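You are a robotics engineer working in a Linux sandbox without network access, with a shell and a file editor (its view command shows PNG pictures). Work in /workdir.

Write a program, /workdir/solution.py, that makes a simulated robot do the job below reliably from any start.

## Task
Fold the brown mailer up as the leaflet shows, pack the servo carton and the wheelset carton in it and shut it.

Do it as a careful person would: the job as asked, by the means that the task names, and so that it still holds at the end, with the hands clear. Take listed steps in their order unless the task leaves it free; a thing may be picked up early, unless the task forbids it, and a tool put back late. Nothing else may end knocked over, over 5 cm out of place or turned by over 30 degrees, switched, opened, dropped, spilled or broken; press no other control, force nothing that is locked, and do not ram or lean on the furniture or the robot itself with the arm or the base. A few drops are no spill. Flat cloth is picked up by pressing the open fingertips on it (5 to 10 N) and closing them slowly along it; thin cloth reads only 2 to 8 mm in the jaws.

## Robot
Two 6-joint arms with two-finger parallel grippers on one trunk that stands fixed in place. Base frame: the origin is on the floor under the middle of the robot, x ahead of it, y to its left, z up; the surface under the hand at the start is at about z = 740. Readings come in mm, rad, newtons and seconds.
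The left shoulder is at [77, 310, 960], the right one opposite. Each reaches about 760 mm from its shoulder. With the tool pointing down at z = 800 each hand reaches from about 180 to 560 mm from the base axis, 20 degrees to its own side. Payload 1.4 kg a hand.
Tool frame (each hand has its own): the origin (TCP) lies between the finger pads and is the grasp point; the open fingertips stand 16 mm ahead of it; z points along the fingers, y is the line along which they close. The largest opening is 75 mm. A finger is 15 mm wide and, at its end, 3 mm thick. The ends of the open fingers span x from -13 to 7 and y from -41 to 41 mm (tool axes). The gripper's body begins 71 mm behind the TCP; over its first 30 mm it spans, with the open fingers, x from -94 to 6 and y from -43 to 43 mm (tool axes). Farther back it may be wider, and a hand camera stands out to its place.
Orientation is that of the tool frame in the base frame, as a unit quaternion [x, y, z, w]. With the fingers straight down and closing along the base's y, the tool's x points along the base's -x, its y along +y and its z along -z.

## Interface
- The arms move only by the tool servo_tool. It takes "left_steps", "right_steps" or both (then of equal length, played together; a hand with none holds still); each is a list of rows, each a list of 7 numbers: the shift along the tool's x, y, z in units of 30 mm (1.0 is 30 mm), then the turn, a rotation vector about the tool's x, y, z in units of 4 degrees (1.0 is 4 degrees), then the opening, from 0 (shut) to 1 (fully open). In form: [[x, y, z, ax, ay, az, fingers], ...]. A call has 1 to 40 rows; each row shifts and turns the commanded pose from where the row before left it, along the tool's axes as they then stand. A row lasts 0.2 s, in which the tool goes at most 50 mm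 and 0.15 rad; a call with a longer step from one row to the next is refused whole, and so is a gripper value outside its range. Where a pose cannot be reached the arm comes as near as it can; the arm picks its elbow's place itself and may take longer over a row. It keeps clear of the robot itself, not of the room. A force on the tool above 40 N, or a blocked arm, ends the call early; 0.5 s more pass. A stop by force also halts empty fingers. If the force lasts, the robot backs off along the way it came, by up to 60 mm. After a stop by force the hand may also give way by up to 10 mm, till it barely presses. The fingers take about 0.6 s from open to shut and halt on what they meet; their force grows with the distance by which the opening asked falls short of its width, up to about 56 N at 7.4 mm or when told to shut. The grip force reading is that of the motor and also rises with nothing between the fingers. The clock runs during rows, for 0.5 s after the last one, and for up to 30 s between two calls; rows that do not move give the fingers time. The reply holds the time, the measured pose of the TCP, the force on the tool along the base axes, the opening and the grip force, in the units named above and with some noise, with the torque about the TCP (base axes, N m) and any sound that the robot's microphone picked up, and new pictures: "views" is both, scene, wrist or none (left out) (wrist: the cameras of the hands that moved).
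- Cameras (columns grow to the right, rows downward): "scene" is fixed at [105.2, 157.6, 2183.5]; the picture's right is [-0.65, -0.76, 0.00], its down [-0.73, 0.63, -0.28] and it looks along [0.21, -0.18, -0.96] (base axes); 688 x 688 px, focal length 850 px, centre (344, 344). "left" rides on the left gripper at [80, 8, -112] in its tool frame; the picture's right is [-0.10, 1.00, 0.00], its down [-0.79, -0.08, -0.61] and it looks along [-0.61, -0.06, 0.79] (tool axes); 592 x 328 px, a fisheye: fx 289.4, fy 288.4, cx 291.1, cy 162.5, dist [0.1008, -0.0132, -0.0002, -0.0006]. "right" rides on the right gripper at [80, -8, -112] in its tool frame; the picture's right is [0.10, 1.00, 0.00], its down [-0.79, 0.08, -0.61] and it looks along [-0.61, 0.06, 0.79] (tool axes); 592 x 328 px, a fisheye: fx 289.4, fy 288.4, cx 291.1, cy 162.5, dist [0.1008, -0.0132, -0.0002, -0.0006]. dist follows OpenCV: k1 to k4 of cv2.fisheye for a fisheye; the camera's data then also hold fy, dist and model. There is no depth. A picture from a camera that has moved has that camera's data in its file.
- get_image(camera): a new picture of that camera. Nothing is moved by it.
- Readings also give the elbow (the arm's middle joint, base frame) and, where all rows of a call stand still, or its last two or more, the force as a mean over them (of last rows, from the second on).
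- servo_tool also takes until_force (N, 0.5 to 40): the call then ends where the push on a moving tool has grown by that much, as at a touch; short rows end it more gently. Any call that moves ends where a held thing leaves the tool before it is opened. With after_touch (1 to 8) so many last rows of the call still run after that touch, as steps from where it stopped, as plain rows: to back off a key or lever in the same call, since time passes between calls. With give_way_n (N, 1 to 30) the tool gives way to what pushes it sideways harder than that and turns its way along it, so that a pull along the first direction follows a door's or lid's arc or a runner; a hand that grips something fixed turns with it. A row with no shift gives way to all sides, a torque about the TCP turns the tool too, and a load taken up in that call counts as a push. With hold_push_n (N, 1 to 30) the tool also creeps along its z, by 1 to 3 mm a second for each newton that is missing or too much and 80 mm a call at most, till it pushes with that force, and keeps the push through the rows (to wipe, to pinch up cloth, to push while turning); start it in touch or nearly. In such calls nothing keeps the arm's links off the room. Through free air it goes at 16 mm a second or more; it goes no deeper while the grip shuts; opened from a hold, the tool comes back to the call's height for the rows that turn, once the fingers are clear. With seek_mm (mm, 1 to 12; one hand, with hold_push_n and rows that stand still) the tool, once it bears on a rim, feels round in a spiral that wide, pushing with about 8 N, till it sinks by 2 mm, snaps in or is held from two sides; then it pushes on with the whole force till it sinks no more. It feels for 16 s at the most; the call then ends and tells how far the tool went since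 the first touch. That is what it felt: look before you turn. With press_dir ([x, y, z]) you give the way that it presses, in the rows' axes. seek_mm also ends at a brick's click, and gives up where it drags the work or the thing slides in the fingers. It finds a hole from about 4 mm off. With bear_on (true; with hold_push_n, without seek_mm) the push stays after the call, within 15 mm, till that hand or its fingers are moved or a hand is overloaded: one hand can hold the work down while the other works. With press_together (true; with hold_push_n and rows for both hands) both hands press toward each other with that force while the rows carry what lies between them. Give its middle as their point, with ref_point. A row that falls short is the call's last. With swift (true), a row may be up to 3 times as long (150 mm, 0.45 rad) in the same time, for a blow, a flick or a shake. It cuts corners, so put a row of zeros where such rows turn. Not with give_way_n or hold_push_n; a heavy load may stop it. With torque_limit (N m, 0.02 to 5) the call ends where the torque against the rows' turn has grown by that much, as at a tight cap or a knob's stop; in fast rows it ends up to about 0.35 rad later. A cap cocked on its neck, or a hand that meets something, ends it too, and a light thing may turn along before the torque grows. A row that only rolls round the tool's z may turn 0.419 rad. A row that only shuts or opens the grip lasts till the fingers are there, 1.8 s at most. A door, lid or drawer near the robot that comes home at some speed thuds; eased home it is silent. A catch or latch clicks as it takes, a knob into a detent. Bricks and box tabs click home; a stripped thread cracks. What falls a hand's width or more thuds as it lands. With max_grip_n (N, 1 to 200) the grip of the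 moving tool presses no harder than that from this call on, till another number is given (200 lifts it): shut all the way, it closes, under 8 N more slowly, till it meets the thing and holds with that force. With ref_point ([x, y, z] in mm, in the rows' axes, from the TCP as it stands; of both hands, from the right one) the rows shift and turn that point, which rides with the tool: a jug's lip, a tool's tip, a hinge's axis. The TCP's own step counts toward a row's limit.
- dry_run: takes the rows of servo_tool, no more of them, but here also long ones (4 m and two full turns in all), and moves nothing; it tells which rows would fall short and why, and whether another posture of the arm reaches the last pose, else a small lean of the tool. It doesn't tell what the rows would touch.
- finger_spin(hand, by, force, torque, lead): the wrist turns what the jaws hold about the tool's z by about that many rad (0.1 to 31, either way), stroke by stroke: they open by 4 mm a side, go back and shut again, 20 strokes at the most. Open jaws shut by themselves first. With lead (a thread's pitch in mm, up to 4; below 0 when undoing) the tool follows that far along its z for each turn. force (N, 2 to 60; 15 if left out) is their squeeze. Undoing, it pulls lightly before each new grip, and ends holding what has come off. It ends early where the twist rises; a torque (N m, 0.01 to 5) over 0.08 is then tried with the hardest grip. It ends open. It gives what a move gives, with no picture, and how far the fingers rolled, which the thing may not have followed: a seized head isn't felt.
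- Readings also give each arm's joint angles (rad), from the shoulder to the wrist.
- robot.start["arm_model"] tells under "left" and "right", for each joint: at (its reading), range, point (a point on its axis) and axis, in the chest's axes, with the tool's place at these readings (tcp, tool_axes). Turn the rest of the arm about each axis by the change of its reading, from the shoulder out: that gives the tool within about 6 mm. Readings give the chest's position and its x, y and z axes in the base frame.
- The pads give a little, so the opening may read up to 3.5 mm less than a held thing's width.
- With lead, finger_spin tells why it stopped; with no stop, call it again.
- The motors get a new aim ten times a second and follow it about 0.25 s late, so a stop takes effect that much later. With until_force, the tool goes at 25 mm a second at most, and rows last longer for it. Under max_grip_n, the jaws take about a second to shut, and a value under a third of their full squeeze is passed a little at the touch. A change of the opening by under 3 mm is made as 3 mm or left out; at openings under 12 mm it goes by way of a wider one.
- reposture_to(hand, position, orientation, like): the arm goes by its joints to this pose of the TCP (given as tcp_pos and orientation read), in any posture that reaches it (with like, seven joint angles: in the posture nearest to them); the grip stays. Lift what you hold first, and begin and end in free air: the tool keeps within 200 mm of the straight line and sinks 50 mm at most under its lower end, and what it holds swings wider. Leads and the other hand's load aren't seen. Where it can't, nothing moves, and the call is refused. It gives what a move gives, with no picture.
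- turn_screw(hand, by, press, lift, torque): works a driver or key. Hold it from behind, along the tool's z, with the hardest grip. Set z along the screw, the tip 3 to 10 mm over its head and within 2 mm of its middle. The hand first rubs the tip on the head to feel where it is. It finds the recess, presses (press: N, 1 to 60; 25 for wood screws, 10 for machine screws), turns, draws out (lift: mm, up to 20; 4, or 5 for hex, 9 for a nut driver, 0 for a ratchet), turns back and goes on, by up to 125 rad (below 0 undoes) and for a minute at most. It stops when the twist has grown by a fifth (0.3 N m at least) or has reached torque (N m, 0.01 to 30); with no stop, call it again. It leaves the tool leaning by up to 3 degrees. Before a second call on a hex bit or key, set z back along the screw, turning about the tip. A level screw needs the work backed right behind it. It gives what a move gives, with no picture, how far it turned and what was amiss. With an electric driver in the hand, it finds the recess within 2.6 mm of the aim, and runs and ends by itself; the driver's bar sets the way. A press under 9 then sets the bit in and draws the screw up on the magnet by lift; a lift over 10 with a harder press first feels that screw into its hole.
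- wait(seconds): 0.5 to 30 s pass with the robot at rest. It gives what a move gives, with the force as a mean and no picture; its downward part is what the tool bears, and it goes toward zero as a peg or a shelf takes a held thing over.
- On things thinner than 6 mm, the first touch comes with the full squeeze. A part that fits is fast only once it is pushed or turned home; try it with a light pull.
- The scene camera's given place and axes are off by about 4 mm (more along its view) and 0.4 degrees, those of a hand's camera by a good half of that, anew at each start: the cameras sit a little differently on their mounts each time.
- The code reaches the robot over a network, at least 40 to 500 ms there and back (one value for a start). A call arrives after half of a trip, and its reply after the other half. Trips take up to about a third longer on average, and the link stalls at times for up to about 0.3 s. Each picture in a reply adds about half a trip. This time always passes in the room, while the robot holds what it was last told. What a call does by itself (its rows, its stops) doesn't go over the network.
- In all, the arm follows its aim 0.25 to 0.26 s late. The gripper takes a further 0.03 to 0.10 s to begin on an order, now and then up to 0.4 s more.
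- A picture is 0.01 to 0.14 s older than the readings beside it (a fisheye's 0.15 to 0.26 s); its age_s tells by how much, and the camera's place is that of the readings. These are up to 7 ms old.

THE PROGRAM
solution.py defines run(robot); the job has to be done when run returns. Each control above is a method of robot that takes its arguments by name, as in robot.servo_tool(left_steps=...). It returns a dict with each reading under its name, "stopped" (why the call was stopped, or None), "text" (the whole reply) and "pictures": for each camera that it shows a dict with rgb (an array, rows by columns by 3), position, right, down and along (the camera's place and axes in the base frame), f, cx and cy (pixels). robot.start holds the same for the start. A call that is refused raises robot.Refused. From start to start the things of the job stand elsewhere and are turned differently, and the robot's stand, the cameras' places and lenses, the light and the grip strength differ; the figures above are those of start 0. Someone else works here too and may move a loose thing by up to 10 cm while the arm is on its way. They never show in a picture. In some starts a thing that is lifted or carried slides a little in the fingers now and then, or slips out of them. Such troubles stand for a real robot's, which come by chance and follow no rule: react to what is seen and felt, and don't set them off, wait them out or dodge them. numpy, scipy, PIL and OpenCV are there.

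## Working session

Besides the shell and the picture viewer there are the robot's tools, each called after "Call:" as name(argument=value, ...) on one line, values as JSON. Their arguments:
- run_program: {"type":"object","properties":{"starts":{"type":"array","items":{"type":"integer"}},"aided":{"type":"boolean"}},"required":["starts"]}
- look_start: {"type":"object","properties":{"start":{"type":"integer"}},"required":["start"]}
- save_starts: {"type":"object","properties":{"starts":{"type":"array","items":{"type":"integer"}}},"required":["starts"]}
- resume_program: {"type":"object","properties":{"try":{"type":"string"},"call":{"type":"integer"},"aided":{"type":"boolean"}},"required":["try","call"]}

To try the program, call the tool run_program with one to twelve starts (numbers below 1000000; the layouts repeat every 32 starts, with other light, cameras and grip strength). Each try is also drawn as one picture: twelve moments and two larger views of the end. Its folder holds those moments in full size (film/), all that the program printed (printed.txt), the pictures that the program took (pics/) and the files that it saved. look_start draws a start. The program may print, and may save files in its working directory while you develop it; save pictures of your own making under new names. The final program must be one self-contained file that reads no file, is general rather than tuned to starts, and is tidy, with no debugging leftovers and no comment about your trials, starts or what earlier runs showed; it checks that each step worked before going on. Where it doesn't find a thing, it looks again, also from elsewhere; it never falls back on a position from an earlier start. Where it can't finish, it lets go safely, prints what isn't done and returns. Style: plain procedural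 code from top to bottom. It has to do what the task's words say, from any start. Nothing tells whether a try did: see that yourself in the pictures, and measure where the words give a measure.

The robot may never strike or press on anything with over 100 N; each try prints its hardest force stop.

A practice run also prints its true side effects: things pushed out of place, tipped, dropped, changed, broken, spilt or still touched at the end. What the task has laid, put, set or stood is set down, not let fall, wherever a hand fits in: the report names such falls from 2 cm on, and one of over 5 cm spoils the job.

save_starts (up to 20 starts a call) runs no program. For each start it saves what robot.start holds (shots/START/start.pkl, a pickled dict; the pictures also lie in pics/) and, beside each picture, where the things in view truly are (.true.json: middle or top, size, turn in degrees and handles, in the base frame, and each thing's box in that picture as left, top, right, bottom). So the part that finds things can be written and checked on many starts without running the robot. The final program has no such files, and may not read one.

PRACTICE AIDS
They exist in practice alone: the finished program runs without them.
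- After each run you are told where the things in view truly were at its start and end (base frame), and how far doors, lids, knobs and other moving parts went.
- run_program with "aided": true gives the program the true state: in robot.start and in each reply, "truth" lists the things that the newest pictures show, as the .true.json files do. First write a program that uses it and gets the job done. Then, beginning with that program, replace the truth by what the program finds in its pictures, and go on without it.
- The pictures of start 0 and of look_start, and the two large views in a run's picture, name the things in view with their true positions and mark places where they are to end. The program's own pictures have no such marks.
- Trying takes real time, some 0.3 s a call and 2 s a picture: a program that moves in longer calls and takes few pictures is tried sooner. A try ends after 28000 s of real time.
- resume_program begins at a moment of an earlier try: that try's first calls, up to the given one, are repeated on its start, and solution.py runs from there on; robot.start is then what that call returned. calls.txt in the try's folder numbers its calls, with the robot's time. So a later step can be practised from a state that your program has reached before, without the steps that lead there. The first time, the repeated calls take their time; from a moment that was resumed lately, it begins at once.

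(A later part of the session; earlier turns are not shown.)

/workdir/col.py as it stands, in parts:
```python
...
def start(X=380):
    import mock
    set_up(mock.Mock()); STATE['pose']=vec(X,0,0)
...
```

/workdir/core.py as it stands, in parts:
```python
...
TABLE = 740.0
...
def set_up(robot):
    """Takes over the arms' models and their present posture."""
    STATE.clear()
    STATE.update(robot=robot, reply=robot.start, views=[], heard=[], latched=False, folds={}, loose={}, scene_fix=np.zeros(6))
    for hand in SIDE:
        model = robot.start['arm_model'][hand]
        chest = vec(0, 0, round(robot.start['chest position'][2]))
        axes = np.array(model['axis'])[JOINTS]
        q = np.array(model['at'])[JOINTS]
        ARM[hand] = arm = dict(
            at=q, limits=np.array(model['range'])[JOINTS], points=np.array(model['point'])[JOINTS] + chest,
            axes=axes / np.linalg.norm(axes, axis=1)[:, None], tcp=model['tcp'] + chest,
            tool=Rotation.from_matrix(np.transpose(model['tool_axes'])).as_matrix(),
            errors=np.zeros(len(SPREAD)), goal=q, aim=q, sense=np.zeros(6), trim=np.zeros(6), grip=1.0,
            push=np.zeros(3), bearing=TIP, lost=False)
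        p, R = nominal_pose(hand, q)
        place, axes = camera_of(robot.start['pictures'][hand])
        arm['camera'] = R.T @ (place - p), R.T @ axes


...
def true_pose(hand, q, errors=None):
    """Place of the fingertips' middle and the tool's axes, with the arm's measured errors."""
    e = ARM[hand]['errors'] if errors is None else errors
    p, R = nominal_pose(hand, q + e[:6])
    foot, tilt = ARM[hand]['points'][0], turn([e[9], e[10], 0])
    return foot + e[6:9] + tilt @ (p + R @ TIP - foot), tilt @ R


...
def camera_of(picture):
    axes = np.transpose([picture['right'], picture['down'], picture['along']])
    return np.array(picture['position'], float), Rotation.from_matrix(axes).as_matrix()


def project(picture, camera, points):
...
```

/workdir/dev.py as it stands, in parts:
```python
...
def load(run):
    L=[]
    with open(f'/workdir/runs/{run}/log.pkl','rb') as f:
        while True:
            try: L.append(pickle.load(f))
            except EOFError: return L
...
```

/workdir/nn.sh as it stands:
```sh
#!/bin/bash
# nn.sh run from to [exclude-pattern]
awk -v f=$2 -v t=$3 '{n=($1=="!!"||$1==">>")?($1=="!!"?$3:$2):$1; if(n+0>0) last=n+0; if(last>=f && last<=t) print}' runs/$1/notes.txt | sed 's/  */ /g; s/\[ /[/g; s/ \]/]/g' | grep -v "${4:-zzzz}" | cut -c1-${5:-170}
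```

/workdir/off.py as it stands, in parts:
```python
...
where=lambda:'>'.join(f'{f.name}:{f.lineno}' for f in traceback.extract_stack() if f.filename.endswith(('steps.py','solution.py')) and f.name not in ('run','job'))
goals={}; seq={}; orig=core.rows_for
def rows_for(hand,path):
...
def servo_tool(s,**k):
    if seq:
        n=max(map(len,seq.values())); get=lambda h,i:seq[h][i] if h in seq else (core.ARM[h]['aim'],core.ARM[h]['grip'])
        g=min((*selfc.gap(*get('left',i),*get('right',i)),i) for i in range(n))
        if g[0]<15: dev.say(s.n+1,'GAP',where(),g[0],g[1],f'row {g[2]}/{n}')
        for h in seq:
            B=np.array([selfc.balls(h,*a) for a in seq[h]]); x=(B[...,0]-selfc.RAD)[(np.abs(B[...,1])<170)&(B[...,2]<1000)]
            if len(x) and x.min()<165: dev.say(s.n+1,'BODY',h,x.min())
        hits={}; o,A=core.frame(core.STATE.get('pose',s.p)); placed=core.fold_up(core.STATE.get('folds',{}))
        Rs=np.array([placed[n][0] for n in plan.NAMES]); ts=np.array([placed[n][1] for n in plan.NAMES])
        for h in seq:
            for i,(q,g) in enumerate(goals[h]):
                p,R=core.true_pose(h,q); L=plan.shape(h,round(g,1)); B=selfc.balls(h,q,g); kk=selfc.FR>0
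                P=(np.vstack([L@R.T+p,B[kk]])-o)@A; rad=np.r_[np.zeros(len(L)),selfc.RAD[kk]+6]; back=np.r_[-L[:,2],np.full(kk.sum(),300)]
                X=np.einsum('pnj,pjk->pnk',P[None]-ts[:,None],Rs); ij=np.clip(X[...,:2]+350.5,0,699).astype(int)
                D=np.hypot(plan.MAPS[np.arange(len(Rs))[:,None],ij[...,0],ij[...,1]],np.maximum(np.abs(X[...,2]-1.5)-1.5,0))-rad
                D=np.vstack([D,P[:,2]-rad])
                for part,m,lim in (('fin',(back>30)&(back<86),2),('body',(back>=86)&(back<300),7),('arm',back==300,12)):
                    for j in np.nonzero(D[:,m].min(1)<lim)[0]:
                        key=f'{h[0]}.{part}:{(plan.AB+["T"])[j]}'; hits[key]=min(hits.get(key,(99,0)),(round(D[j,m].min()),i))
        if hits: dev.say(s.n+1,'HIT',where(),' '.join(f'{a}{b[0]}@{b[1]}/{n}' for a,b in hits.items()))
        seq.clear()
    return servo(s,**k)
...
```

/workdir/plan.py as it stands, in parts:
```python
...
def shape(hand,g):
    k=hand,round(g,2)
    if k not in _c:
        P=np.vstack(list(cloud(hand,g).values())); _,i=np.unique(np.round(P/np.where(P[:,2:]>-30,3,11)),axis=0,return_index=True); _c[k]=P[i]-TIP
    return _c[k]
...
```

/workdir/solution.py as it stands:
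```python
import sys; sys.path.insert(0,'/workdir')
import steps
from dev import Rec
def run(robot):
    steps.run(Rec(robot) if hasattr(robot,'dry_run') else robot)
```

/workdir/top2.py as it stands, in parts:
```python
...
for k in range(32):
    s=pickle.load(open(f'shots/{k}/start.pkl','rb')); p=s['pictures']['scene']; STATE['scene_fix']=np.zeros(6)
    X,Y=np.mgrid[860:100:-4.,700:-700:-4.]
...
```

Call:
run_program(starts=[2,13,19,25], aided=true)

```text
start 2: the program ran to its end; ended at 1415 s after 765 calls; force stops 0; side effects: none; picture: runs/051_start2/film.png
truly, at the start (base frame, mm): brown mailer middle [355.0, 48.0, 741.0], turned -126.0 degrees; servo carton middle [379.0, 344.0, 750.0], turned -70.0 degrees; brown mailer inside top [359.0, 45.0, 743.0], turned -126.0 degrees; wheelset carton middle [441.0, -266.0, 749.0], turned 87.0 degrees; brown mailer right back ear middle [360.0, -90.0, 741.0], turned to 0.0 degrees (shut 90.0, open 0.0); brown mailer right outer wall middle [284.0, -50.0, 741.0], turned to -0.0 degrees (shut 90.0, open 0.0); brown mailer right wall top middle [263.0, -79.0, 741.0], turned to 0.0 degrees (shut 90.0, open 0.0); brown mailer right inner wall middle [243.0, -108.0, 741.0], turned to 0.0 degrees (shut 90.0, open 0.0); brown mailer back wall middle [426.0, -3.0, 741.0], turned to -0.0 degrees (shut 90.0, open 0.0); brown mailer right lid wing middle [435.0, -135.0, 741.0], turned to 0.0 degrees (shut 90.0, open 0.0); brown mailer right front ear middle [223.0, 9.0, 741.0], turned to -0.0 degrees (shut 90.0, open 0.0); brown mailer lid middle [494.0, -53.0, 741.0], turned to -0.0 degrees (shut 90.0, open 0.0); brown mailer front wall middle [286.0, 98.0, 741.0], turned to 0.0 degrees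 (shut 90.0, open 0.0); brown mailer left back ear middle [488.0, 86.0, 741.0], turned to 0.0 degrees (shut 90.0, open 0.0); brown mailer tuck flap middle [560.0, -101.0, 741.0], turned to -0.0 degrees (shut 90.0, open 0.0); brown mailer left outer wall middle [426.0, 146.0, 741.0], turned to -0.0 degrees (shut 90.0, open 0.0)
truly, at the end (base frame, mm): brown mailer middle [370.0, -20.0, 741.0], turned -91.0 degrees; servo carton middle [374.0, 15.0, 753.0], turned -4.0 degrees; brown mailer inside top [374.0, -20.0, 743.0], turned -91.0 degrees; wheelset carton middle [371.0, -45.0, 752.0], turned -2.0 degrees; brown mailer right lid wing middle [393.0, -96.0, 856.0], turned to 91.9 degrees (shut 90.0, open 0.0); brown mailer right wall top middle [368.0, -105.0, 807.0], turned to 78.6 degrees (shut 90.0, open 0.0); brown mailer right outer wall middle [368.0, -108.0, 774.0], turned to 89.7 degrees (shut 90.0, open 0.0); brown mailer right inner wall middle [368.0, -101.0, 776.0], turned to 100.7 degrees (shut 90.0, open 0.0); brown mailer right back ear middle [398.0, -105.0, 773.0], turned to 89.5 degrees (shut 90.0, open 0.0); brown mailer left wall top middle [372.0, 66.0, 807.0], turned to 89.4 degrees (shut 90.0, open 0.0); brown mailer left lid wing middle [397.0, 57.0, 856.0], turned to 90.7 degrees (shut 90.0, open 0.0); brown mailer left outer wall middle [372.0, 69.0, 774.0], turned to 89.6 degrees (shut 90.0, open 0.0); brown mailer left inner wall middle [372.0, 62.0, 775.0], turned to 90.0 degrees (shut 90.0, open 0.0); brown mailer tuck flap middle [387.0, -20.0, 901.0], turned to 104.2 degrees (shut 90.0, open 0.0)
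truly, parts that move: brown mailer right back ear turns from 90 (shut) to 0 (open) degrees: 0 at the start, -0.9 to 165.2 on the way, 89.5 at the end; brown mailer right outer wall turns from 90 (shut) to 0 (open) degrees: -0 at the start, -0 to 89.7 on the way, 89.7 at the end; brown mailer right wall top turns from 90 (shut) to 0 (open) degrees: 0 at the start, 0 to 80.3 on the way, 78.6 at the end; brown mailer right inner wall turns from 90 (shut) to 0 (open) degrees: 0 at the start, 0 to 123.3 on the way, 100.7 at the end; brown mailer back wall turns from 90 (shut) to 0 (open) degrees: -0 at the start, -0 to 138.3 on the way, 90.1 at the end; brown mailer right lid wing turns from 90 (shut) to 0 (open) degrees: 0 at the start, -2.2 to 157.5 on the way, 91.9 at the end; brown mailer right front ear turns from 90 (shut) to 0 (open) degrees: -0 at the start, -5.6 to 148.4 on the way, 89.5 at the end; brown mailer lid turns from 90 (shut) to 0 (open) degrees: -0 at the start, -9.1 to 19.2 on the way, 4.4 at the end
Done: the mailer is folded, packed and shut.

start 13: the program ran to its end; ended at 1123 s after 583 calls; force stops 1, the hardest at 42 N; side effects: none; picture: runs/051_start13/film.png
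truly, at the start (base frame, mm): brown mailer middle [443.0, -55.0, 741.0], turned 119.0 degrees; servo carton middle [435.0, 250.0, 750.0], turned 133.0 degrees; brown mailer inside top [440.0, -57.0, 743.0], turned 119.0 degrees; wheelset carton middle [513.0, -416.0, 749.0], turned -15.0 degrees; brown mailer right wall top middle [366.0, 81.0, 741.0], turned to 0.0 degrees (shut 90.0, open 0.0); brown mailer right inner wall middle [349.0, 112.0, 741.0], turned to 0.0 degrees (shut 90.0, open 0.0); brown mailer right outer wall middle [384.0, 50.0, 741.0], turned to -0.0 degrees (shut 90.0, open 0.0); brown mailer right back ear middle [316.0, -3.0, 741.0], turned to 0.0 degrees (shut 90.0, open 0.0); brown mailer right front ear middle [464.0, 81.0, 741.0], turned to -0.0 degrees (shut 90.0, open 0.0); brown mailer right lid wing middle [244.0, -52.0, 741.0], turned to 0.0 degrees (shut 90.0, open 0.0); brown mailer lid middle [294.0, -140.0, 741.0], turned to -0.0 degrees (shut 90.0, open 0.0); brown mailer tuck flap middle [223.0, -180.0, 741.0], turned to -0.0 degrees (shut 90.0, open 0.0); brown mailer left lid wing middle [344.0, -228.0, 741.0], turned to 0.0 degrees (shut 90.0, open 0.0); brown mailer back wall middle [368.0, -98.0, 741.0], turned to -0.0 degrees (shut 90.0, open 0.0); brown mailer left back ear middle [423.0, -192.0, 741.0], turned to 0.0 degrees (shut 90.0, open 0.0); brown mailer front wall middle [518.0, -13.0, 741.0], turned to 0.0 degrees (shut 90.0, open 0.0)
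truly, at the end (base frame, mm): brown mailer middle [472.0, 113.0, 742.0], turned -114.0 degrees; servo carton middle [401.0, 398.0, 750.0], turned -179.0 degrees; brown mailer inside top [476.0, 112.0, 743.0], turned -114.0 degrees; wheelset carton middle [412.0, -391.0, 749.0], turned 1.0 degrees; brown mailer left front ear middle [470.0, 209.0, 779.0], turned to 87.2 degrees (shut 90.0, open 0.0); brown mailer front wall middle [413.0, 140.0, 772.0], turned to 70.3 degrees (shut 90.0, open 0.0); brown mailer left inner wall middle [552.0, 288.0, 742.0], turned to 0.1 degrees (shut 90.0, open 0.0); brown mailer left wall top middle [537.0, 256.0, 742.0], turned to -0.1 degrees (shut 90.0, open 0.0); brown mailer left outer wall middle [522.0, 224.0, 742.0], turned to 0.5 degrees (shut 90.0, open 0.0); brown mailer left back ear middle [553.0, 170.0, 781.0], turned to 88.8 degrees (shut 90.0, open 0.0); brown mailer right front ear middle [398.0, 51.0, 779.0], turned to 83.0 degrees (shut 90.0, open 0.0); brown mailer left lid wing middle [620.0, 157.0, 841.0], turned to 1.2 degrees (shut 90.0, open 0.0)
truly, parts that move: brown mailer right wall top turns from 90 (shut) to 0 (open) degrees: 0 at the start, 0 to 118.5 on the way, 106.1 at the end; brown mailer right inner wall turns from 90 (shut) to 0 (open) degrees: 0 at the start, -0.1 to 89.3 on the way, 72.8 at the end; brown mailer right outer wall turns from 90 (shut) to 0 (open) degrees: -0 at the start, -13.7 to 62.7 on the way, -0.2 at the end; brown mailer right back ear turns from 90 (shut) to 0 (open) degrees: 0 at the start, -0.9 to 154.1 on the way, 86.4 at the end; brown mailer right front ear turns from 90 (shut) to 0 (open) degrees: -0 at the start, -3.7 to 154.1 on the way, 83 at the end; brown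 mailer right lid wing turns from 90 (shut) to 0 (open) degrees: 0 at the start, -6.8 to 4.2 on the way, -0.2 at the end; brown mailer lid turns from 90 (shut) to 0 (open) degrees: -0 at the start, -7.2 to 15.5 on the way, -0.6 at the end; brown mailer tuck flap turns from 90 (shut) to 0 (open) degrees: -0 at the start, -1.5 to 6.3 on the way, 0.9 at the end
Stopped, because the front wall could not be gripped. Not done: the mailer is not folded up; the servo carton is not packed; the wheelset carton is not packed; the lid is not shut.

start 19: the program ran to its end; ended at 368 s after 147 calls; force stops 0; side effects: club tub was pushed out of place; picture: runs/051_start19/film.png
truly, at the start (base frame, mm): brown mailer middle [381.0, -13.0, 741.0], turned -42.0 degrees; servo carton middle [386.0, 301.0, 750.0], turned -83.0 degrees; brown mailer inside top [384.0, -10.0, 743.0], turned -42.0 degrees; wheelset carton middle [376.0, -370.0, 749.0], turned -119.0 degrees; brown mailer left back ear middle [358.0, 123.0, 741.0], turned to 0.0 degrees (shut 90.0, open 0.0); brown mailer left wall top middle [265.0, 93.0, 741.0], turned to 0.0 degrees (shut 90.0, open 0.0); brown mailer left outer wall middle [292.0, 69.0, 741.0], turned to -0.0 degrees (shut 90.0, open 0.0); brown mailer right front ear middle [404.0, -149.0, 741.0], turned to -0.0 degrees (shut 90.0, open 0.0); brown mailer left inner wall middle [239.0, 117.0, 741.0], turned to 0.0 degrees (shut 90.0, open 0.0); brown mailer front wall middle [323.0, -76.0, 741.0], turned to 0.0 degrees (shut 90.0, open 0.0); brown mailer left lid wing middle [422.0, 182.0, 741.0], turned to 0.0 degrees (shut 90.0, open 0.0); brown mailer left front ear middle [243.0, -2.0, 741.0], turned to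 -0.0 degrees (shut 90.0, open 0.0); brown mailer back wall middle [439.0, 51.0, 741.0], turned to -0.0 degrees (shut 90.0, open 0.0); brown mailer right outer wall middle [470.0, -94.0, 741.0], turned to -0.0 degrees (shut 90.0, open 0.0); brown mailer right wall top middle [497.0, -119.0, 741.0], turned to 0.0 degrees (shut 90.0, open 0.0); brown mailer right inner wall middle [523.0, -142.0, 741.0], turned to 0.0 degrees (shut 90.0, open 0.0)
truly, at the end (base frame, mm): brown mailer middle [394.0, -32.0, 751.0], turned -19.0 degrees; servo carton middle [411.0, 395.0, 750.0], turned -1.0 degrees; brown mailer inside top [395.0, -28.0, 752.0], turned -19.0 degrees; wheelset carton middle [397.0, -402.0, 749.0], turned 179.0 degrees; brown mailer left lid wing middle [353.0, 162.0, 742.0], turned to 0.0 degrees (shut 90.0, open 0.0); brown mailer tuck flap middle [475.0, 207.0, 742.0], turned to 0.0 degrees (shut 90.0, open 0.0); brown mailer front wall middle [377.0, -81.0, 792.0], turned to 81.9 degrees (shut 90.0, open 0.0); brown mailer lid middle [449.0, 130.0, 742.0], turned to 0.1 degrees (shut 90.0, open 0.0); brown mailer left back ear middle [318.0, 83.0, 742.0], turned to 0.0 degrees (shut 90.0, open 0.0); brown mailer right front ear middle [480.0, -117.0, 791.0], turned to -0.9 degrees (shut 90.0, open 0.0); brown mailer left front ear middle [274.0, -47.0, 791.0], turned to -0.9 degrees (shut 90.0, open 0.0); brown mailer left inner wall middle [212.0, 30.0, 751.0], turned to 0.0 degrees (shut 90.0, open 0.0)
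truly, parts that move: brown mailer left back ear turns from 90 (shut) to 0 (open) degrees: 0 at the start, 0 to 0 on the way, 0 at the end; brown mailer left wall top turns from 90 (shut) to 0 (open) degrees: 0 at the start, 0 to 0 on the way, -0 at the end; brown mailer left outer wall turns from 90 (shut) to 0 (open) degrees: -0 at the start, -0 to 1 on the way, 0 at the end; brown mailer right front ear turns from 90 (shut) to 0 (open) degrees: -0 at the start, -8.1 to -0 on the way, -0.9 at the end; brown mailer left inner wall turns from 90 (shut) to 0 (open) degrees: 0 at the start, 0 to 0 on the way, 0 at the end; brown mailer front wall turns from 90 (shut) to 0 (open) degrees: 0 at the start, 0 to 138.9 on the way, 81.9 at the end; brown mailer left lid wing turns from 90 (shut) to 0 (open) degrees: 0 at the start, 0 to 0 on the way, 0 at the end; brown mailer left front ear turns from 90 (shut) to 0 (open) degrees: -0 at the start, -8.1 to -0 on the way, -0.9 at the end
Stopped, because the back wall does not stay up. Not done: the mailer is not folded up; the servo carton is not packed; the wheelset carton is not packed; the lid is not shut.

start 25: the program ran to its end; ended at 1128 s after 612 calls; force stops 0; side effects: none; picture: runs/051_start25/film.png
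truly, at the start (base frame, mm): brown mailer middle [462.0, -204.0, 741.0], turned -121.0 degrees; servo carton middle [500.0, 124.0, 750.0], turned -105.0 degrees; brown mailer inside top [465.0, -206.0, 743.0], turned -121.0 degrees; wheelset carton middle [443.0, -469.0, 749.0], turned 156.0 degrees; brown mailer right inner wall middle [363.0, -368.0, 741.0], turned to 0.0 degrees (shut 90.0, open 0.0); brown mailer right wall top middle [381.0, -338.0, 741.0], turned to 0.0 degrees (shut 90.0, open 0.0); brown mailer right outer wall middle [399.0, -307.0, 741.0], turned to -0.0 degrees (shut 90.0, open 0.0); brown mailer right back ear middle [478.0, -341.0, 741.0], turned to 0.0 degrees (shut 90.0, open 0.0); brown mailer right front ear middle [333.0, -253.0, 741.0], turned to -0.0 degrees (shut 90.0, open 0.0)
truly, at the end (base frame, mm): brown mailer middle [423.0, -13.0, 741.0], turned -93.0 degrees; servo carton middle [427.0, 9.0, 753.0], turned -3.0 degrees; brown mailer inside top [427.0, -13.0, 743.0], turned -93.0 degrees; wheelset carton middle [312.0, -269.0, 749.0], turned 154.0 degrees; brown mailer right lid wing middle [473.0, -117.0, 859.0], turned to -1.3 degrees (shut 90.0, open 0.0); brown mailer right wall top middle [418.0, -98.0, 807.0], turned to 89.4 degrees (shut 90.0, open 0.0); brown mailer right outer wall middle [418.0, -101.0, 774.0], turned to 89.6 degrees (shut 90.0, open 0.0); brown mailer right inner wall middle [418.0, -94.0, 775.0], turned to 90.0 degrees (shut 90.0, open 0.0); brown mailer right back ear middle [448.0, -100.0, 773.0], turned to 89.5 degrees (shut 90.0, open 0.0); brown mailer left lid wing middle [483.0, 85.0, 859.0], turned to 0.6 degrees (shut 90.0, open 0.0); brown mailer left wall top middle [427.0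, 72.0, 807.0], turned to 84.9 degrees (shut 90.0, open 0.0); brown mailer left outer wall middle [427.0, 75.0, 774.0], turned to 89.6 degrees (shut 90.0, open 0.0); brown mailer left inner wall middle [427.0, 68.0, 775.0], turned to 94.4 degrees (shut 90.0, open 0.0)
truly, parts that move: brown mailer right inner wall turns from 90 (shut) to 0 (open) degrees: 0 at the start, -0.1 to 123.6 on the way, 90 at the end; brown mailer right wall top turns from 90 (shut) to 0 (open) degrees: 0 at the start, 0 to 90.7 on the way, 89.4 at the end; brown mailer right outer wall turns from 90 (shut) to 0 (open) degrees: -0 at the start, -0.3 to 90.5 on the way, 89.6 at the end; brown mailer right back ear turns from 90 (shut) to 0 (open) degrees: 0 at the start, -0.9 to 148.3 on the way, 89.5 at the end; brown mailer right front ear turns from 90 (shut) to 0 (open) degrees: -0 at the start, -4.2 to 153.7 on the way, 89.5 at the end; brown mailer right lid wing turns from 90 (shut) to 0 (open) degrees: 0 at the start, -5.2 to 6.2 on the way, -1.3 at the end; brown mailer front wall turns from 90 (shut) to 0 (open) degrees: 0 at the start, 0 to 136.8 on the way, 90.8 at the end; brown mailer back wall turns from 90 (shut) to 0 (open) degrees: -0 at the start, -0 to 138.4 on the way, 89.4 at the end
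Stopped, because the wheelset carton could not be gripped. Not done: the wheelset carton is not packed; the lid is not shut.
```

```bash
cd /workdir; ./nn.sh 051_start19 40 150 "hold\|peel\|before\|under" 170 | head -40
```

```text
41 124 hover [382.5 -291.3 62.] [378.2 -292.9 61.4]
44 132 took 37.0 10.4
48 139 put 37.0 r [-277.8 274.4 10.3] f [1. 1.7 -4.6]
52 look [378. -9.6 48.1] err [-3. 3.4 0.1] wrong 41 [] | 
54 look [378. -9.6 48.1] err [-3. 3.4 0.1] wrong 0 [] | 
62 look [389.2 -31.2 71.] err [-2.8 3.8 1.] wrong 3 [] | 
68 look [389.2 -31.5 70.9] err [-2.8 3.5 0.9] wrong 33 [] | 
71 178 edge r [-117.5 22.7 -3.6] f [7.5 0.6 -0.5]
84 202 push polar 141 49 r [-15.6 27.2 32.5] f [1.8 -0.3 -6.2]
87 look [390.7 -29.6 71.9] err [-3.3 3.4 0.9] wrong 0 [763, 171] bw=7 fw=81 | BW=8.2 FW=82.0
95 look [391. -29.6 71.9] err [-3. 3.4 0.9] wrong 1 [] bw=7 fw=81 | BW=8.2 FW=82.0
101 243 push polar 150 146 l [-72.7 -21.7 74.2] f [0.7 0. 0.3]
107 look [392.5 -27.8 71.9] err [-1.5 4.2 0.9] wrong 0 [-9761, -458] bw=-4 fw=81 | BW=8.7 FW=82.0
113 look [391.6 -29.5 71.9] err [-2.4 3.5 0.9] wrong 0 [] bw=5 fw=81 | BW=8.8 FW=81.9
119 290 push polar 150 145 l [-72.5 -21.2 73.1] f [0.4 -0.3 0.5]
125 look [391.8 -27.7 71.6] err [-2.2 4.3 0.6] wrong 0 [-9789, -420] bw=-4 fw=81 | BW=9.1 FW=81.9
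131 look [390.6 -29.4 71.8] err [-3.4 3.6 0.8] wrong 0 [] bw=6 fw=81 | FW=81.9
137 336 push polar 150 145 l [-71.8 -20.2 73.4] f [0.5 -0.1 0.3]
143 look [391.9 -26.8 71.6] err [-2.1 5.2 0.6] wrong 0 [-9614, -332] bw=-5 fw=81 | BW=9.6 FW=81.9
STOP the back wall does not stay up
```

View /workdir/runs/051_start19/film.png

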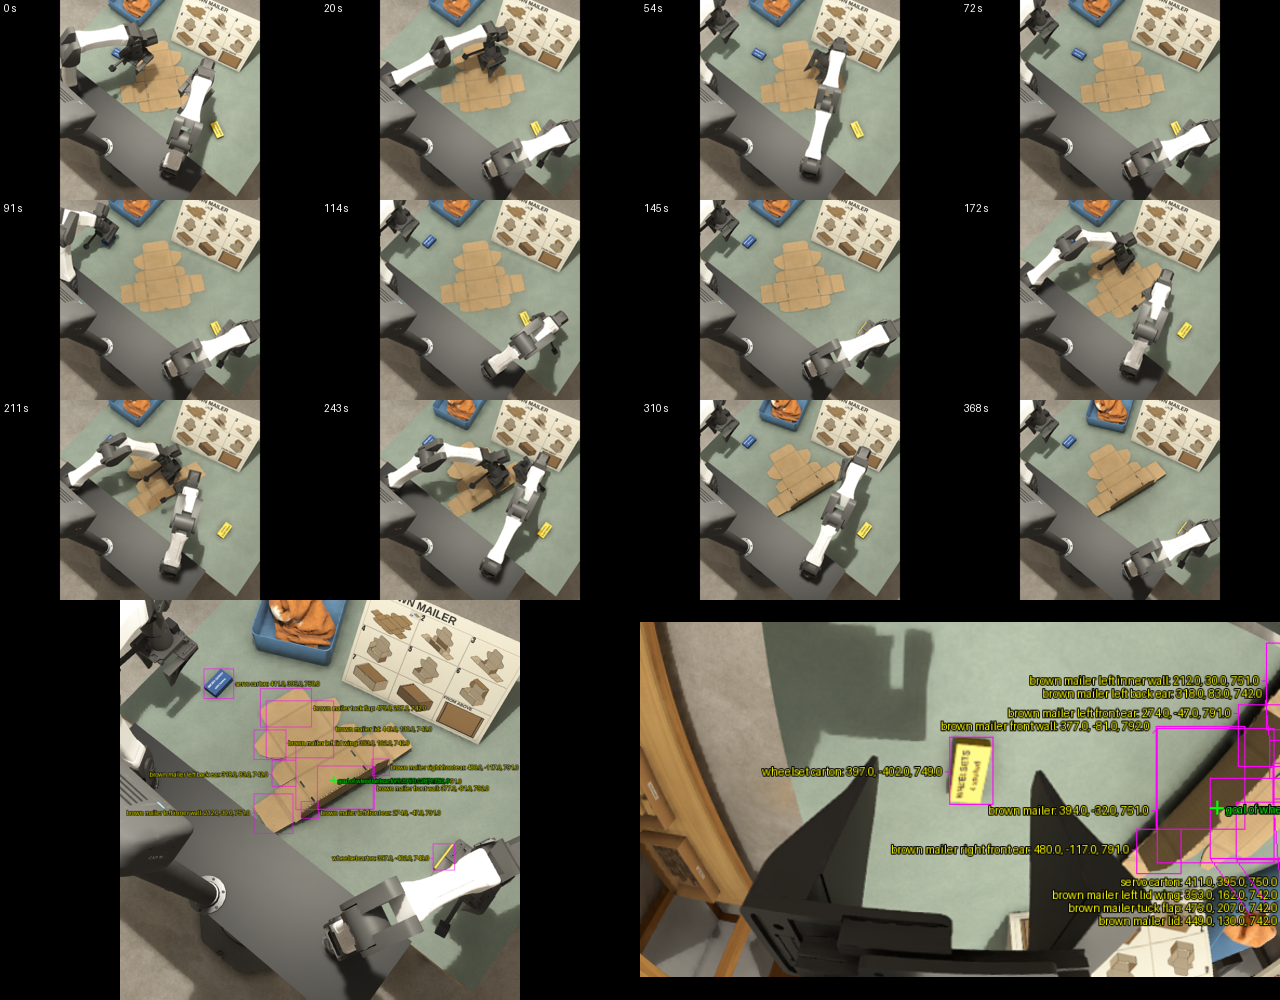

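```bash
cd /workdir && ./nn.sh 051_start19 87 107 "zzz" 170; for s in 2 13 25; do echo == $s; grep -A7 "push polar 14[0-9] 4\|push polar 13[0-9] 4" runs/051_start$s/notes.txt | head -8 | sed 's/  */ /g' | cut -c1-140 | grep -v "look"; done; grep "^cal" runs/051_start*/notes.txt | cut -c1-150
```

```text
87 look [390.7 -29.6 71.9] err [-3.3 3.4 0.9] wrong 0 [763, 171] bw=7 fw=81 | BW=8.2 FW=82.0
91 224 hold r [-25.5 194.2 -0.7] f [-0.9 -0.6 -11.7]
95 look [391. -29.6 71.9] err [-3. 3.4 0.9] wrong 1 [] bw=7 fw=81 | BW=8.2 FW=82.0
99 235 before l [308. -50.2 47.4] f [-7.2 0.4 -10.6]
100 237 under l [265.6 -63.2 41.6] f [-3.3 2.7 -5.4]
101 243 push polar 150 146 l [-72.7 -21.7 74.2] f [0.7 0. 0.3]
107 look [392.5 -27.8 71.9] err [-1.5 4.2 0.9] wrong 0 [-9761, -458] bw=-4 fw=81 | BW=8.7 FW=82.0
== 2
81 174 push polar 141 49 l [-15.8 25.4 32.2] f [ 1.6 0.1 -5.1]
88 195 hold l [-24.5 193.6 -0.1] f [ -0.9 -0.6 -11.9]
96 205 before r [299.3 -32.9 12.5] f [0.3 0.1 1.1]
97 207 under r [257.9 -30.3 8.2] f [-2.3 -0.6 0.3]
98 212 push polar 147 152 r [-73.8 -26.1 84.5] f [-0.2 -0.2 -1.8]
== 13
105 209 push polar 141 48 l [-17.1 28.6 31.8] f [ 2.6 -0.3 -6.6]
112 230 hold l [-25. 195.3 -2.1] f [ -0.2 -0.1 -12.8]
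119 239 before r [299.7 -32.1 10.9] f [-0.2 0. 0.2]
120 241 under r [254.6 -30.1 6.8] f [-1.8 -0.5 -1. ]
121 247 push polar 146 153 r [-71.9 -28.9 87.8] f [-1.3 -0.5 -2.4]
== 25
89 184 push polar 143 49 l [-14.3 28.5 31. ] f [ 1. -0.5 -5. ]
96 204 hold l [-26.1 191. -6.3] f [ -0.7 -0.2 -11.9]
103 213 before r [299.9 -31.4 10.2] f [ 0. -0.3 0.2]
104 215 under r [267.3 -26.4 3.9] f [-5.4 -2.7 -2.2]
105 221 push polar 147 151 r [-72.3 -26.7 83.7] f [-1.5 -1. -2.8]
runs/051_start13/notes.txt:cal [ 435.3  -61.2 -151.7] 268.0 [1.3, 3.7, 4.4, 4.6, 1.6, 7.0, 51.8, 1.7, 1.4, 4.6]
runs/051_start19/notes.txt:cal [377.5  -9.6  48.1] 182.0 [0.6, 1.8, 2.8, 13.8, 4.8, 3.1, 5.6, 3.0, 8.8, 2.0, 5.7]
runs/051_start2/notes.txt:cal [359.8  50.1 -35.8] 222.0 [0.6, 3.9, 5.3, 8.3, 4.4, 4.2, 5.8, 5.1, 2.5, 7.5]
runs/051_start25/notes.txt:cal [ 462.6 -203.2  -31.1] 266.0 [0.9, 1.9, 5.3, 11.8, 16.6, 1.4, 4.5, 6.1, 6.4, 0.8, 2.6]
```

```bash
cd /workdir && cat > tops.py <<'F'
import pickle,sys
from core import *
T=[]
ks=[int(x) for x in sys.argv[1].split(',')] if len(sys.argv)>1 else range(32)
st=float(sys.argv[2]) if len(sys.argv)>2 else 4.5; cols=int(sys.argv[3]) if len(sys.argv)>3 else 5
for k in ks:
    S=pickle.load(open(f'shots/{k}/start.pkl','rb')); p=S['pictures']['scene']
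    X,Y=np.mgrid[1000:150:-st,720:-720:-st]
    uv=project(p,camera_of(p),np.dstack([X,Y,X*0+TABLE])).astype('f4')
    im=cv2.remap(np.ascontiguousarray(p['rgb'][...,::-1]),uv[...,0],uv[...,1],cv2.INTER_AREA)
    for x in (500,600,700): cv2.line(im,(0,int((1000-x)/st)),(im.shape[1],int((1000-x)/st)),(0,0,255) if x==600 else (0,255,255),1)
    for y in (-400,0,400): cv2.line(im,(int((720-y)/st),0),(int((720-y)/st),8),(0,0,255),2)
    cv2.putText(im,str(k),(3,im.shape[0]-6),0,.6,(0,255,0),2); T.append(im)
T+=[T[0]*0]*(-len(T)%cols)
cv2.imwrite('v/a.png',np.vstack([np.hstack(T[i:i+cols]) for i in range(0,len(T),cols)]))
F
python3 tops.py
```

```text
(no output)
```

View /workdir/v/a.png

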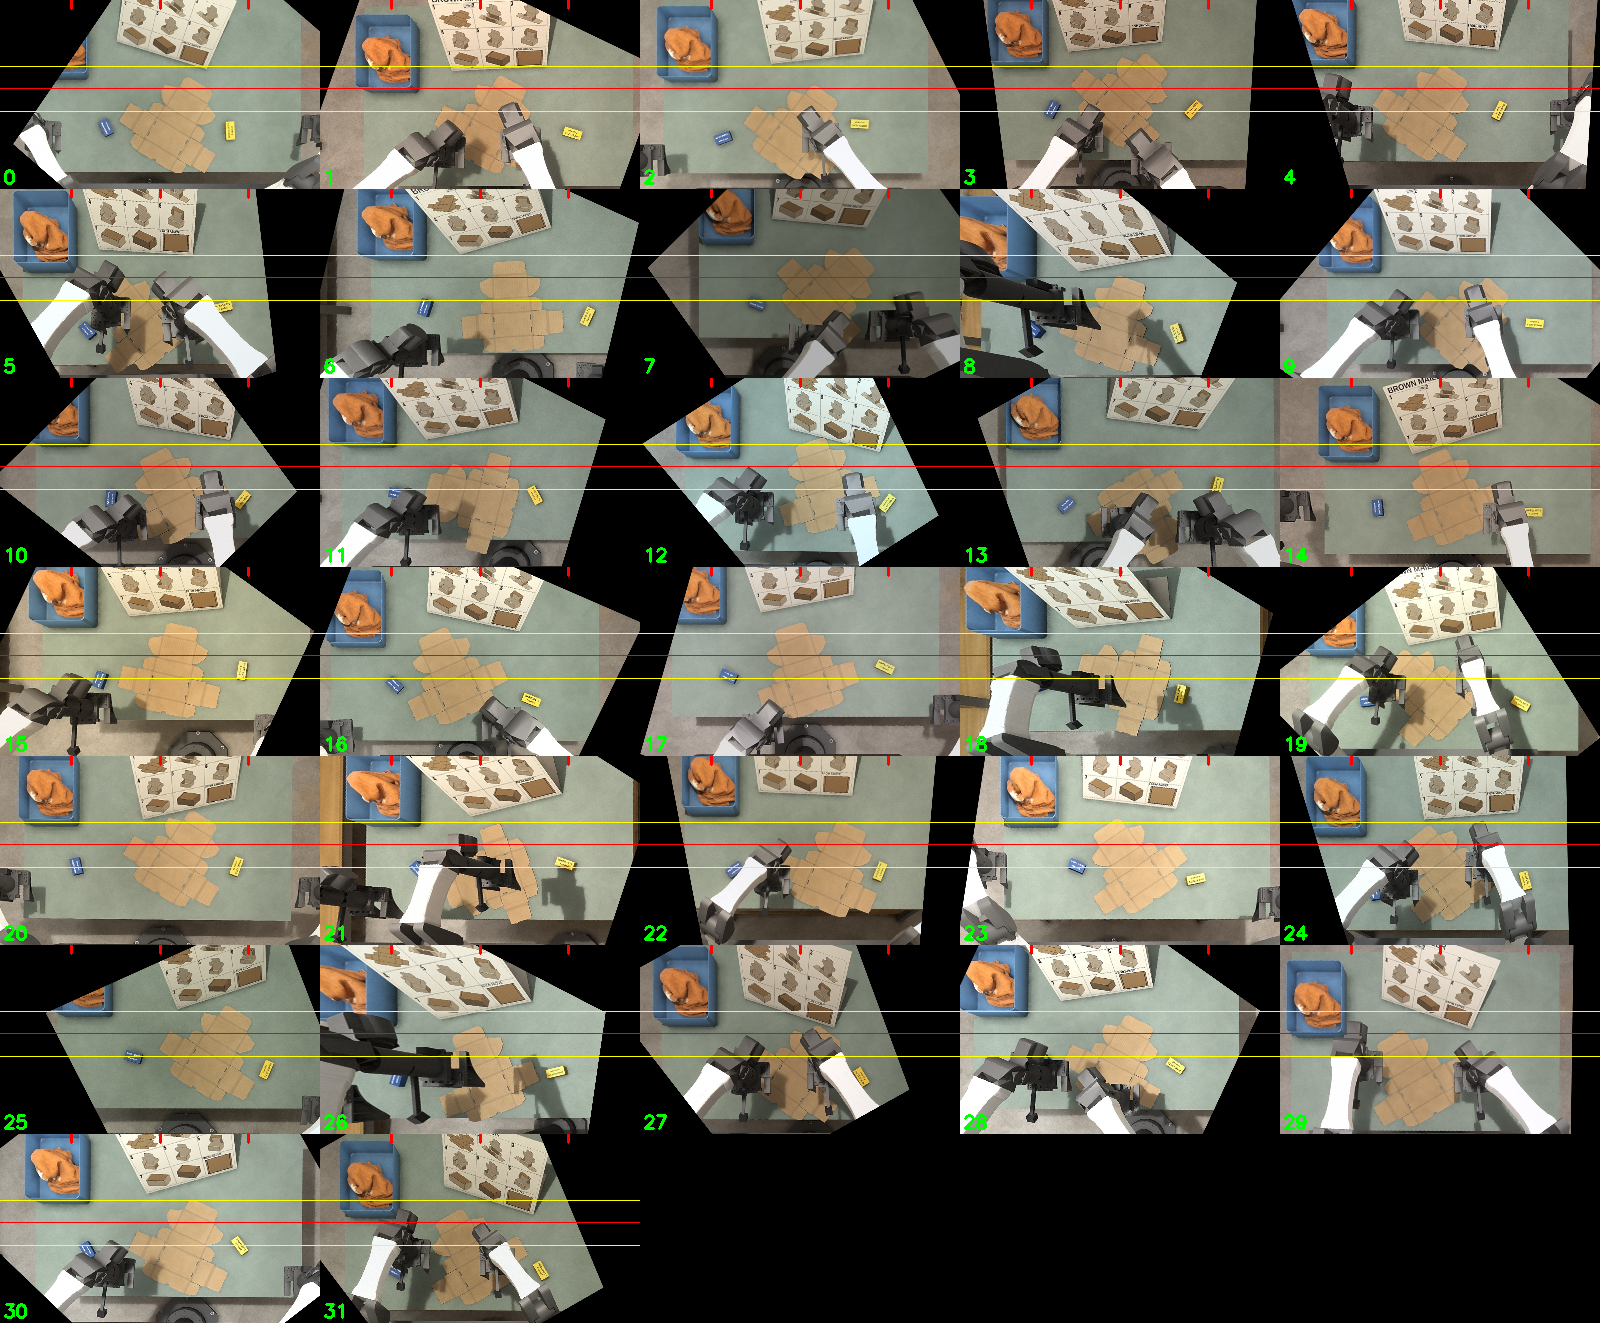

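```bash
cd /workdir && python3 - <<'F'
import json,glob
names={}
for k in range(32):
    for f in glob.glob(f'/workdir/shots/{k}/**/*.true.json',recursive=True):
        T=json.load(open(f)); T=T if isinstance(T,list) else T.get('things',T)
        for t in T:
            if 'mailer' not in t['name'] and 'carton' not in t['name']: names.setdefault(t['name'],{})[k]=t
for n,d in names.items(): print(n,len(d),list(d.values())[0])
F
python3 - <<'F'
s=open('/workdir/off.py').read()
s=s.replace("        hits={};","""        for h in seq:
            for i,(q,g) in enumerate(goals[h]):
                p,R=core.true_pose(h,q); P=plan.shape(h,round(g,1))@R.T+p; P=P[P[:,2]<core.TABLE+150]
                if len(P) and P[:,0].max()>555:
                    b=P[P[:,0].argmax()]; k_=where().split('>')[-2:]; k_=h[0]+' '+'>'.join(k_)
                    if b[0]>FAR.get(k_,[0])[0]: FAR[k_]=b-[0,0,core.TABLE]
        hits={};""").replace("goals={};","FAR={}; goals={};")
s+="\nfor k,v in FAR.items(): print('FAR',k,v.round())\n"
open('/workdir/off.py','w').write(s)
F
python3 off.py 392,-32,73 | grep "FAR\|MISS\|BODY\|GAP\|STOP"; sed -n 1,25p plan.py
```

```text
338 690 pinched 3.0 l [-52.9  50.9  46.3] f [ 0.  -1.5 -3.1] MISS 1.9
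364 740 pinned l [ 0.4 83.3 69.4] f [ -0.1  -2.9 -16.8] MISS 5.4
366 745 lid 15 [417.   0.   0.] pin [ 0.4 83.3 69.4] r [ 37.7  26.  151.8] f [-1.6 -0.3 -0.2] MISS 1.8
FAR l set_aside:671 [558. 300. 126.]
FAR l set_aside:674 [556. 304. 131.]
FAR r set_aside:671 [ 558. -303.  141.]
FAR r set_aside:674 [ 556. -296.  131.]
FAR r fold_walls:819>fold_back_wall:258 [ 617. -147.  146.]
FAR r fold_back_wall:259>hold:173 [624. -97. 139.]
FAR r fold_back_wall:259>hold:174 [624. -97. 121.]
FAR r fold_back_wall:259>hold:175 [624. -97. 121.]
FAR l fold_walls:819>fold_back_wall:262 [564. 180. 147.]
FAR l fold_walls:819>fold_back_wall:263 [593. 358.  97.]
FAR l fold_back_wall:265>slip_under:181 [594. 361.  42.]
FAR l fold_back_wall:265>slip_under:182 [593. 357.  40.]
FAR l fold_back_wall:265>slip_under:185 [589. 343.  38.]
FAR l fold_walls:819>fold_back_wall:266 [575. 299.  58.]
FAR r fold_back_wall:272>release:95 [624. -98. 122.]
FAR r fold_walls:819>fold_back_wall:273 [ 617. -107.  144.]
FAR r fold_ears:467>swing_flap:420 [ 611. -301.   63.]
FAR r fold_ears:467>swing_flap:421 [ 611. -241.   63.]
FAR r fold_ears:467>swing_flap:429 [ 594. -188.  133.]
FAR r fold_ears:469>push_back_wall:446 [ 627. -236.  146.]
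FAR r fold_ears:469>push_back_wall:447 [ 617. -218.  140.]
FAR r fold_ears:470>leave_back_wall:452 [ 570. -230.  144.]
FAR r fold_ears:470>leave_back_wall:453 [ 579. -283.  142.]
FAR r fold_ears:471>aside:87 [ 558. -286.  148.]
FAR l fold_ears:467>swing_flap:420 [608. 301.  63.]
FAR l fold_ears:467>swing_flap:421 [608. 241.  63.]
FAR l fold_ears:467>swing_flap:429 [592. 188. 133.]
FAR l fold_ears:469>push_back_wall:446 [627. 236. 146.]
FAR l fold_ears:469>push_back_wall:447 [617. 214. 146.]
FAR l fold_ears:470>leave_back_wall:452 [570. 234. 138.]
FAR l fold_ears:470>leave_back_wall:453 [579. 279. 148.]
FAR l fold_ears:471>aside:87 [558. 286. 148.]
FAR l fold_wing:719>swing_flap:420 [598. 306. 141.]
FAR l fold_wing:719>swing_flap:421 [598. 246. 141.]
FAR l fold_wing:719>swing_flap:429 [584. 234. 149.]
FAR r fold_wing:719>swing_flap:420 [ 598. -301.  147.]
FAR r fold_wing:719>swing_flap:421 [ 598. -246.  141.]
FAR r fold_wing:719>swing_flap:429 [ 584. -244.  147.]
"""Offline search for attitudes with good clearances."""
from col import *
from steps import way,on_arc
NAMES=list(PANELS); AB=[ab(n) for n in NAMES]
MAPS=[]
for n in NAMES:
    m=np.ones((700,700),'u1'); cv2.fillPoly(m,[np.int32(np.round(PANELS[n][3][:,::-1]+350))],0); MAPS.append(cv2.distanceTransform(m,cv2.DIST_L2,5))
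MAPS=np.array(MAPS)
_c={}
def shape(hand,g):
    k=hand,round(g,2)
    if k not in _c:
        P=np.vstack(list(cloud(hand,g).values())); _,i=np.unique(np.round(P/np.where(P[:,2:]>-30,3,11)),axis=0,return_index=True); _c[k]=P[i]-TIP
    return _c[k]
def cost(ws,folds,touch={},want=8,near=22,boxes=()):
    """touch: for each hand, the panels (or T) that its fingertips may touch; name! lets the whole finger touch."""
    o,A=frame(STATE['pose']); placed=fold_up(folds); Rs=np.array([placed[n][0] for n in NAMES]); ts=np.array([placed[n][1] for n in NAMES]); c=0; Q={}
    for h,w in ws.items():
        q,m=solve_joints(h,*w[:2],rounds=25); c+=min(m,60)*3; lim=ARM[h]['limits']
        c+=np.maximum(0,np.radians(9)-np.minimum(q-lim[:,0],lim[:,1]-q)).sum()*100+max(0,.6-q[2])*60+max(0,.3-np.sin(q[4]))*60
        if len(w)>3:
            p,R,axes,points=nominal_pose(h,q,True); q2=q+np.cross(axes,p+R@TIP-points)@w[3]/1000/STIFFNESS
        else: q2=q
        Q[h]=q2; L=shape(h,w[2]); B=selfc.balls(h,q,w[2]); k=selfc.FR>0
        P=(np.vstack([L@w[1].T+w[0],B[k]])-o)@A; rad=np.r_[np.zeros(len(L)),selfc.RAD[k]+6]; back=np.r_[-L[:,2],np.full(k.sum(),200)]
```

```bash
cd /workdir && cat > tops.py <<'F'
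import pickle,sys
from core import *
T=[]
ks=[int(x) for x in sys.argv[1].split(',')]; st=2.0; cols=3
for k in ks:
    S=pickle.load(open(f'shots/{k}/start.pkl','rb')); p=S['pictures']['scene']
    X,Y=np.mgrid[860:500:-st,600:-460:-st]
    uv=project(p,camera_of(p),np.dstack([X,Y,X*0+TABLE])).astype('f4')
    im=cv2.remap(np.ascontiguousarray(p['rgb'][...,::-1]),uv[...,0],uv[...,1],cv2.INTER_CUBIC)
    for x in (550,600,650,700): cv2.line(im,(0,int((860-x)/st)),(im.shape[1],int((860-x)/st)),(0,0,255) if x==600 else (0,255,255),1)
    for y in (-300,-200,0,200,300): cv2.line(im,(int((600-y)/st),120),(int((600-y)/st),180),(0,0,255),1)
    cv2.putText(im,f"{k} cam{np.round(p['position']).astype(int)}",(3,im.shape[0]-6),0,.5,(0,255,0),2); T.append(im)
T+=[T[0]*0]*(-len(T)%cols)
cv2.imwrite('v/a.png',np.vstack([np.hstack(T[i:i+cols]) for i in range(0,len(T),cols)]))
F
python3 tops.py 19,29,31,8,5,14,16,24,2,27,12,9
```

```text
(no output)
```

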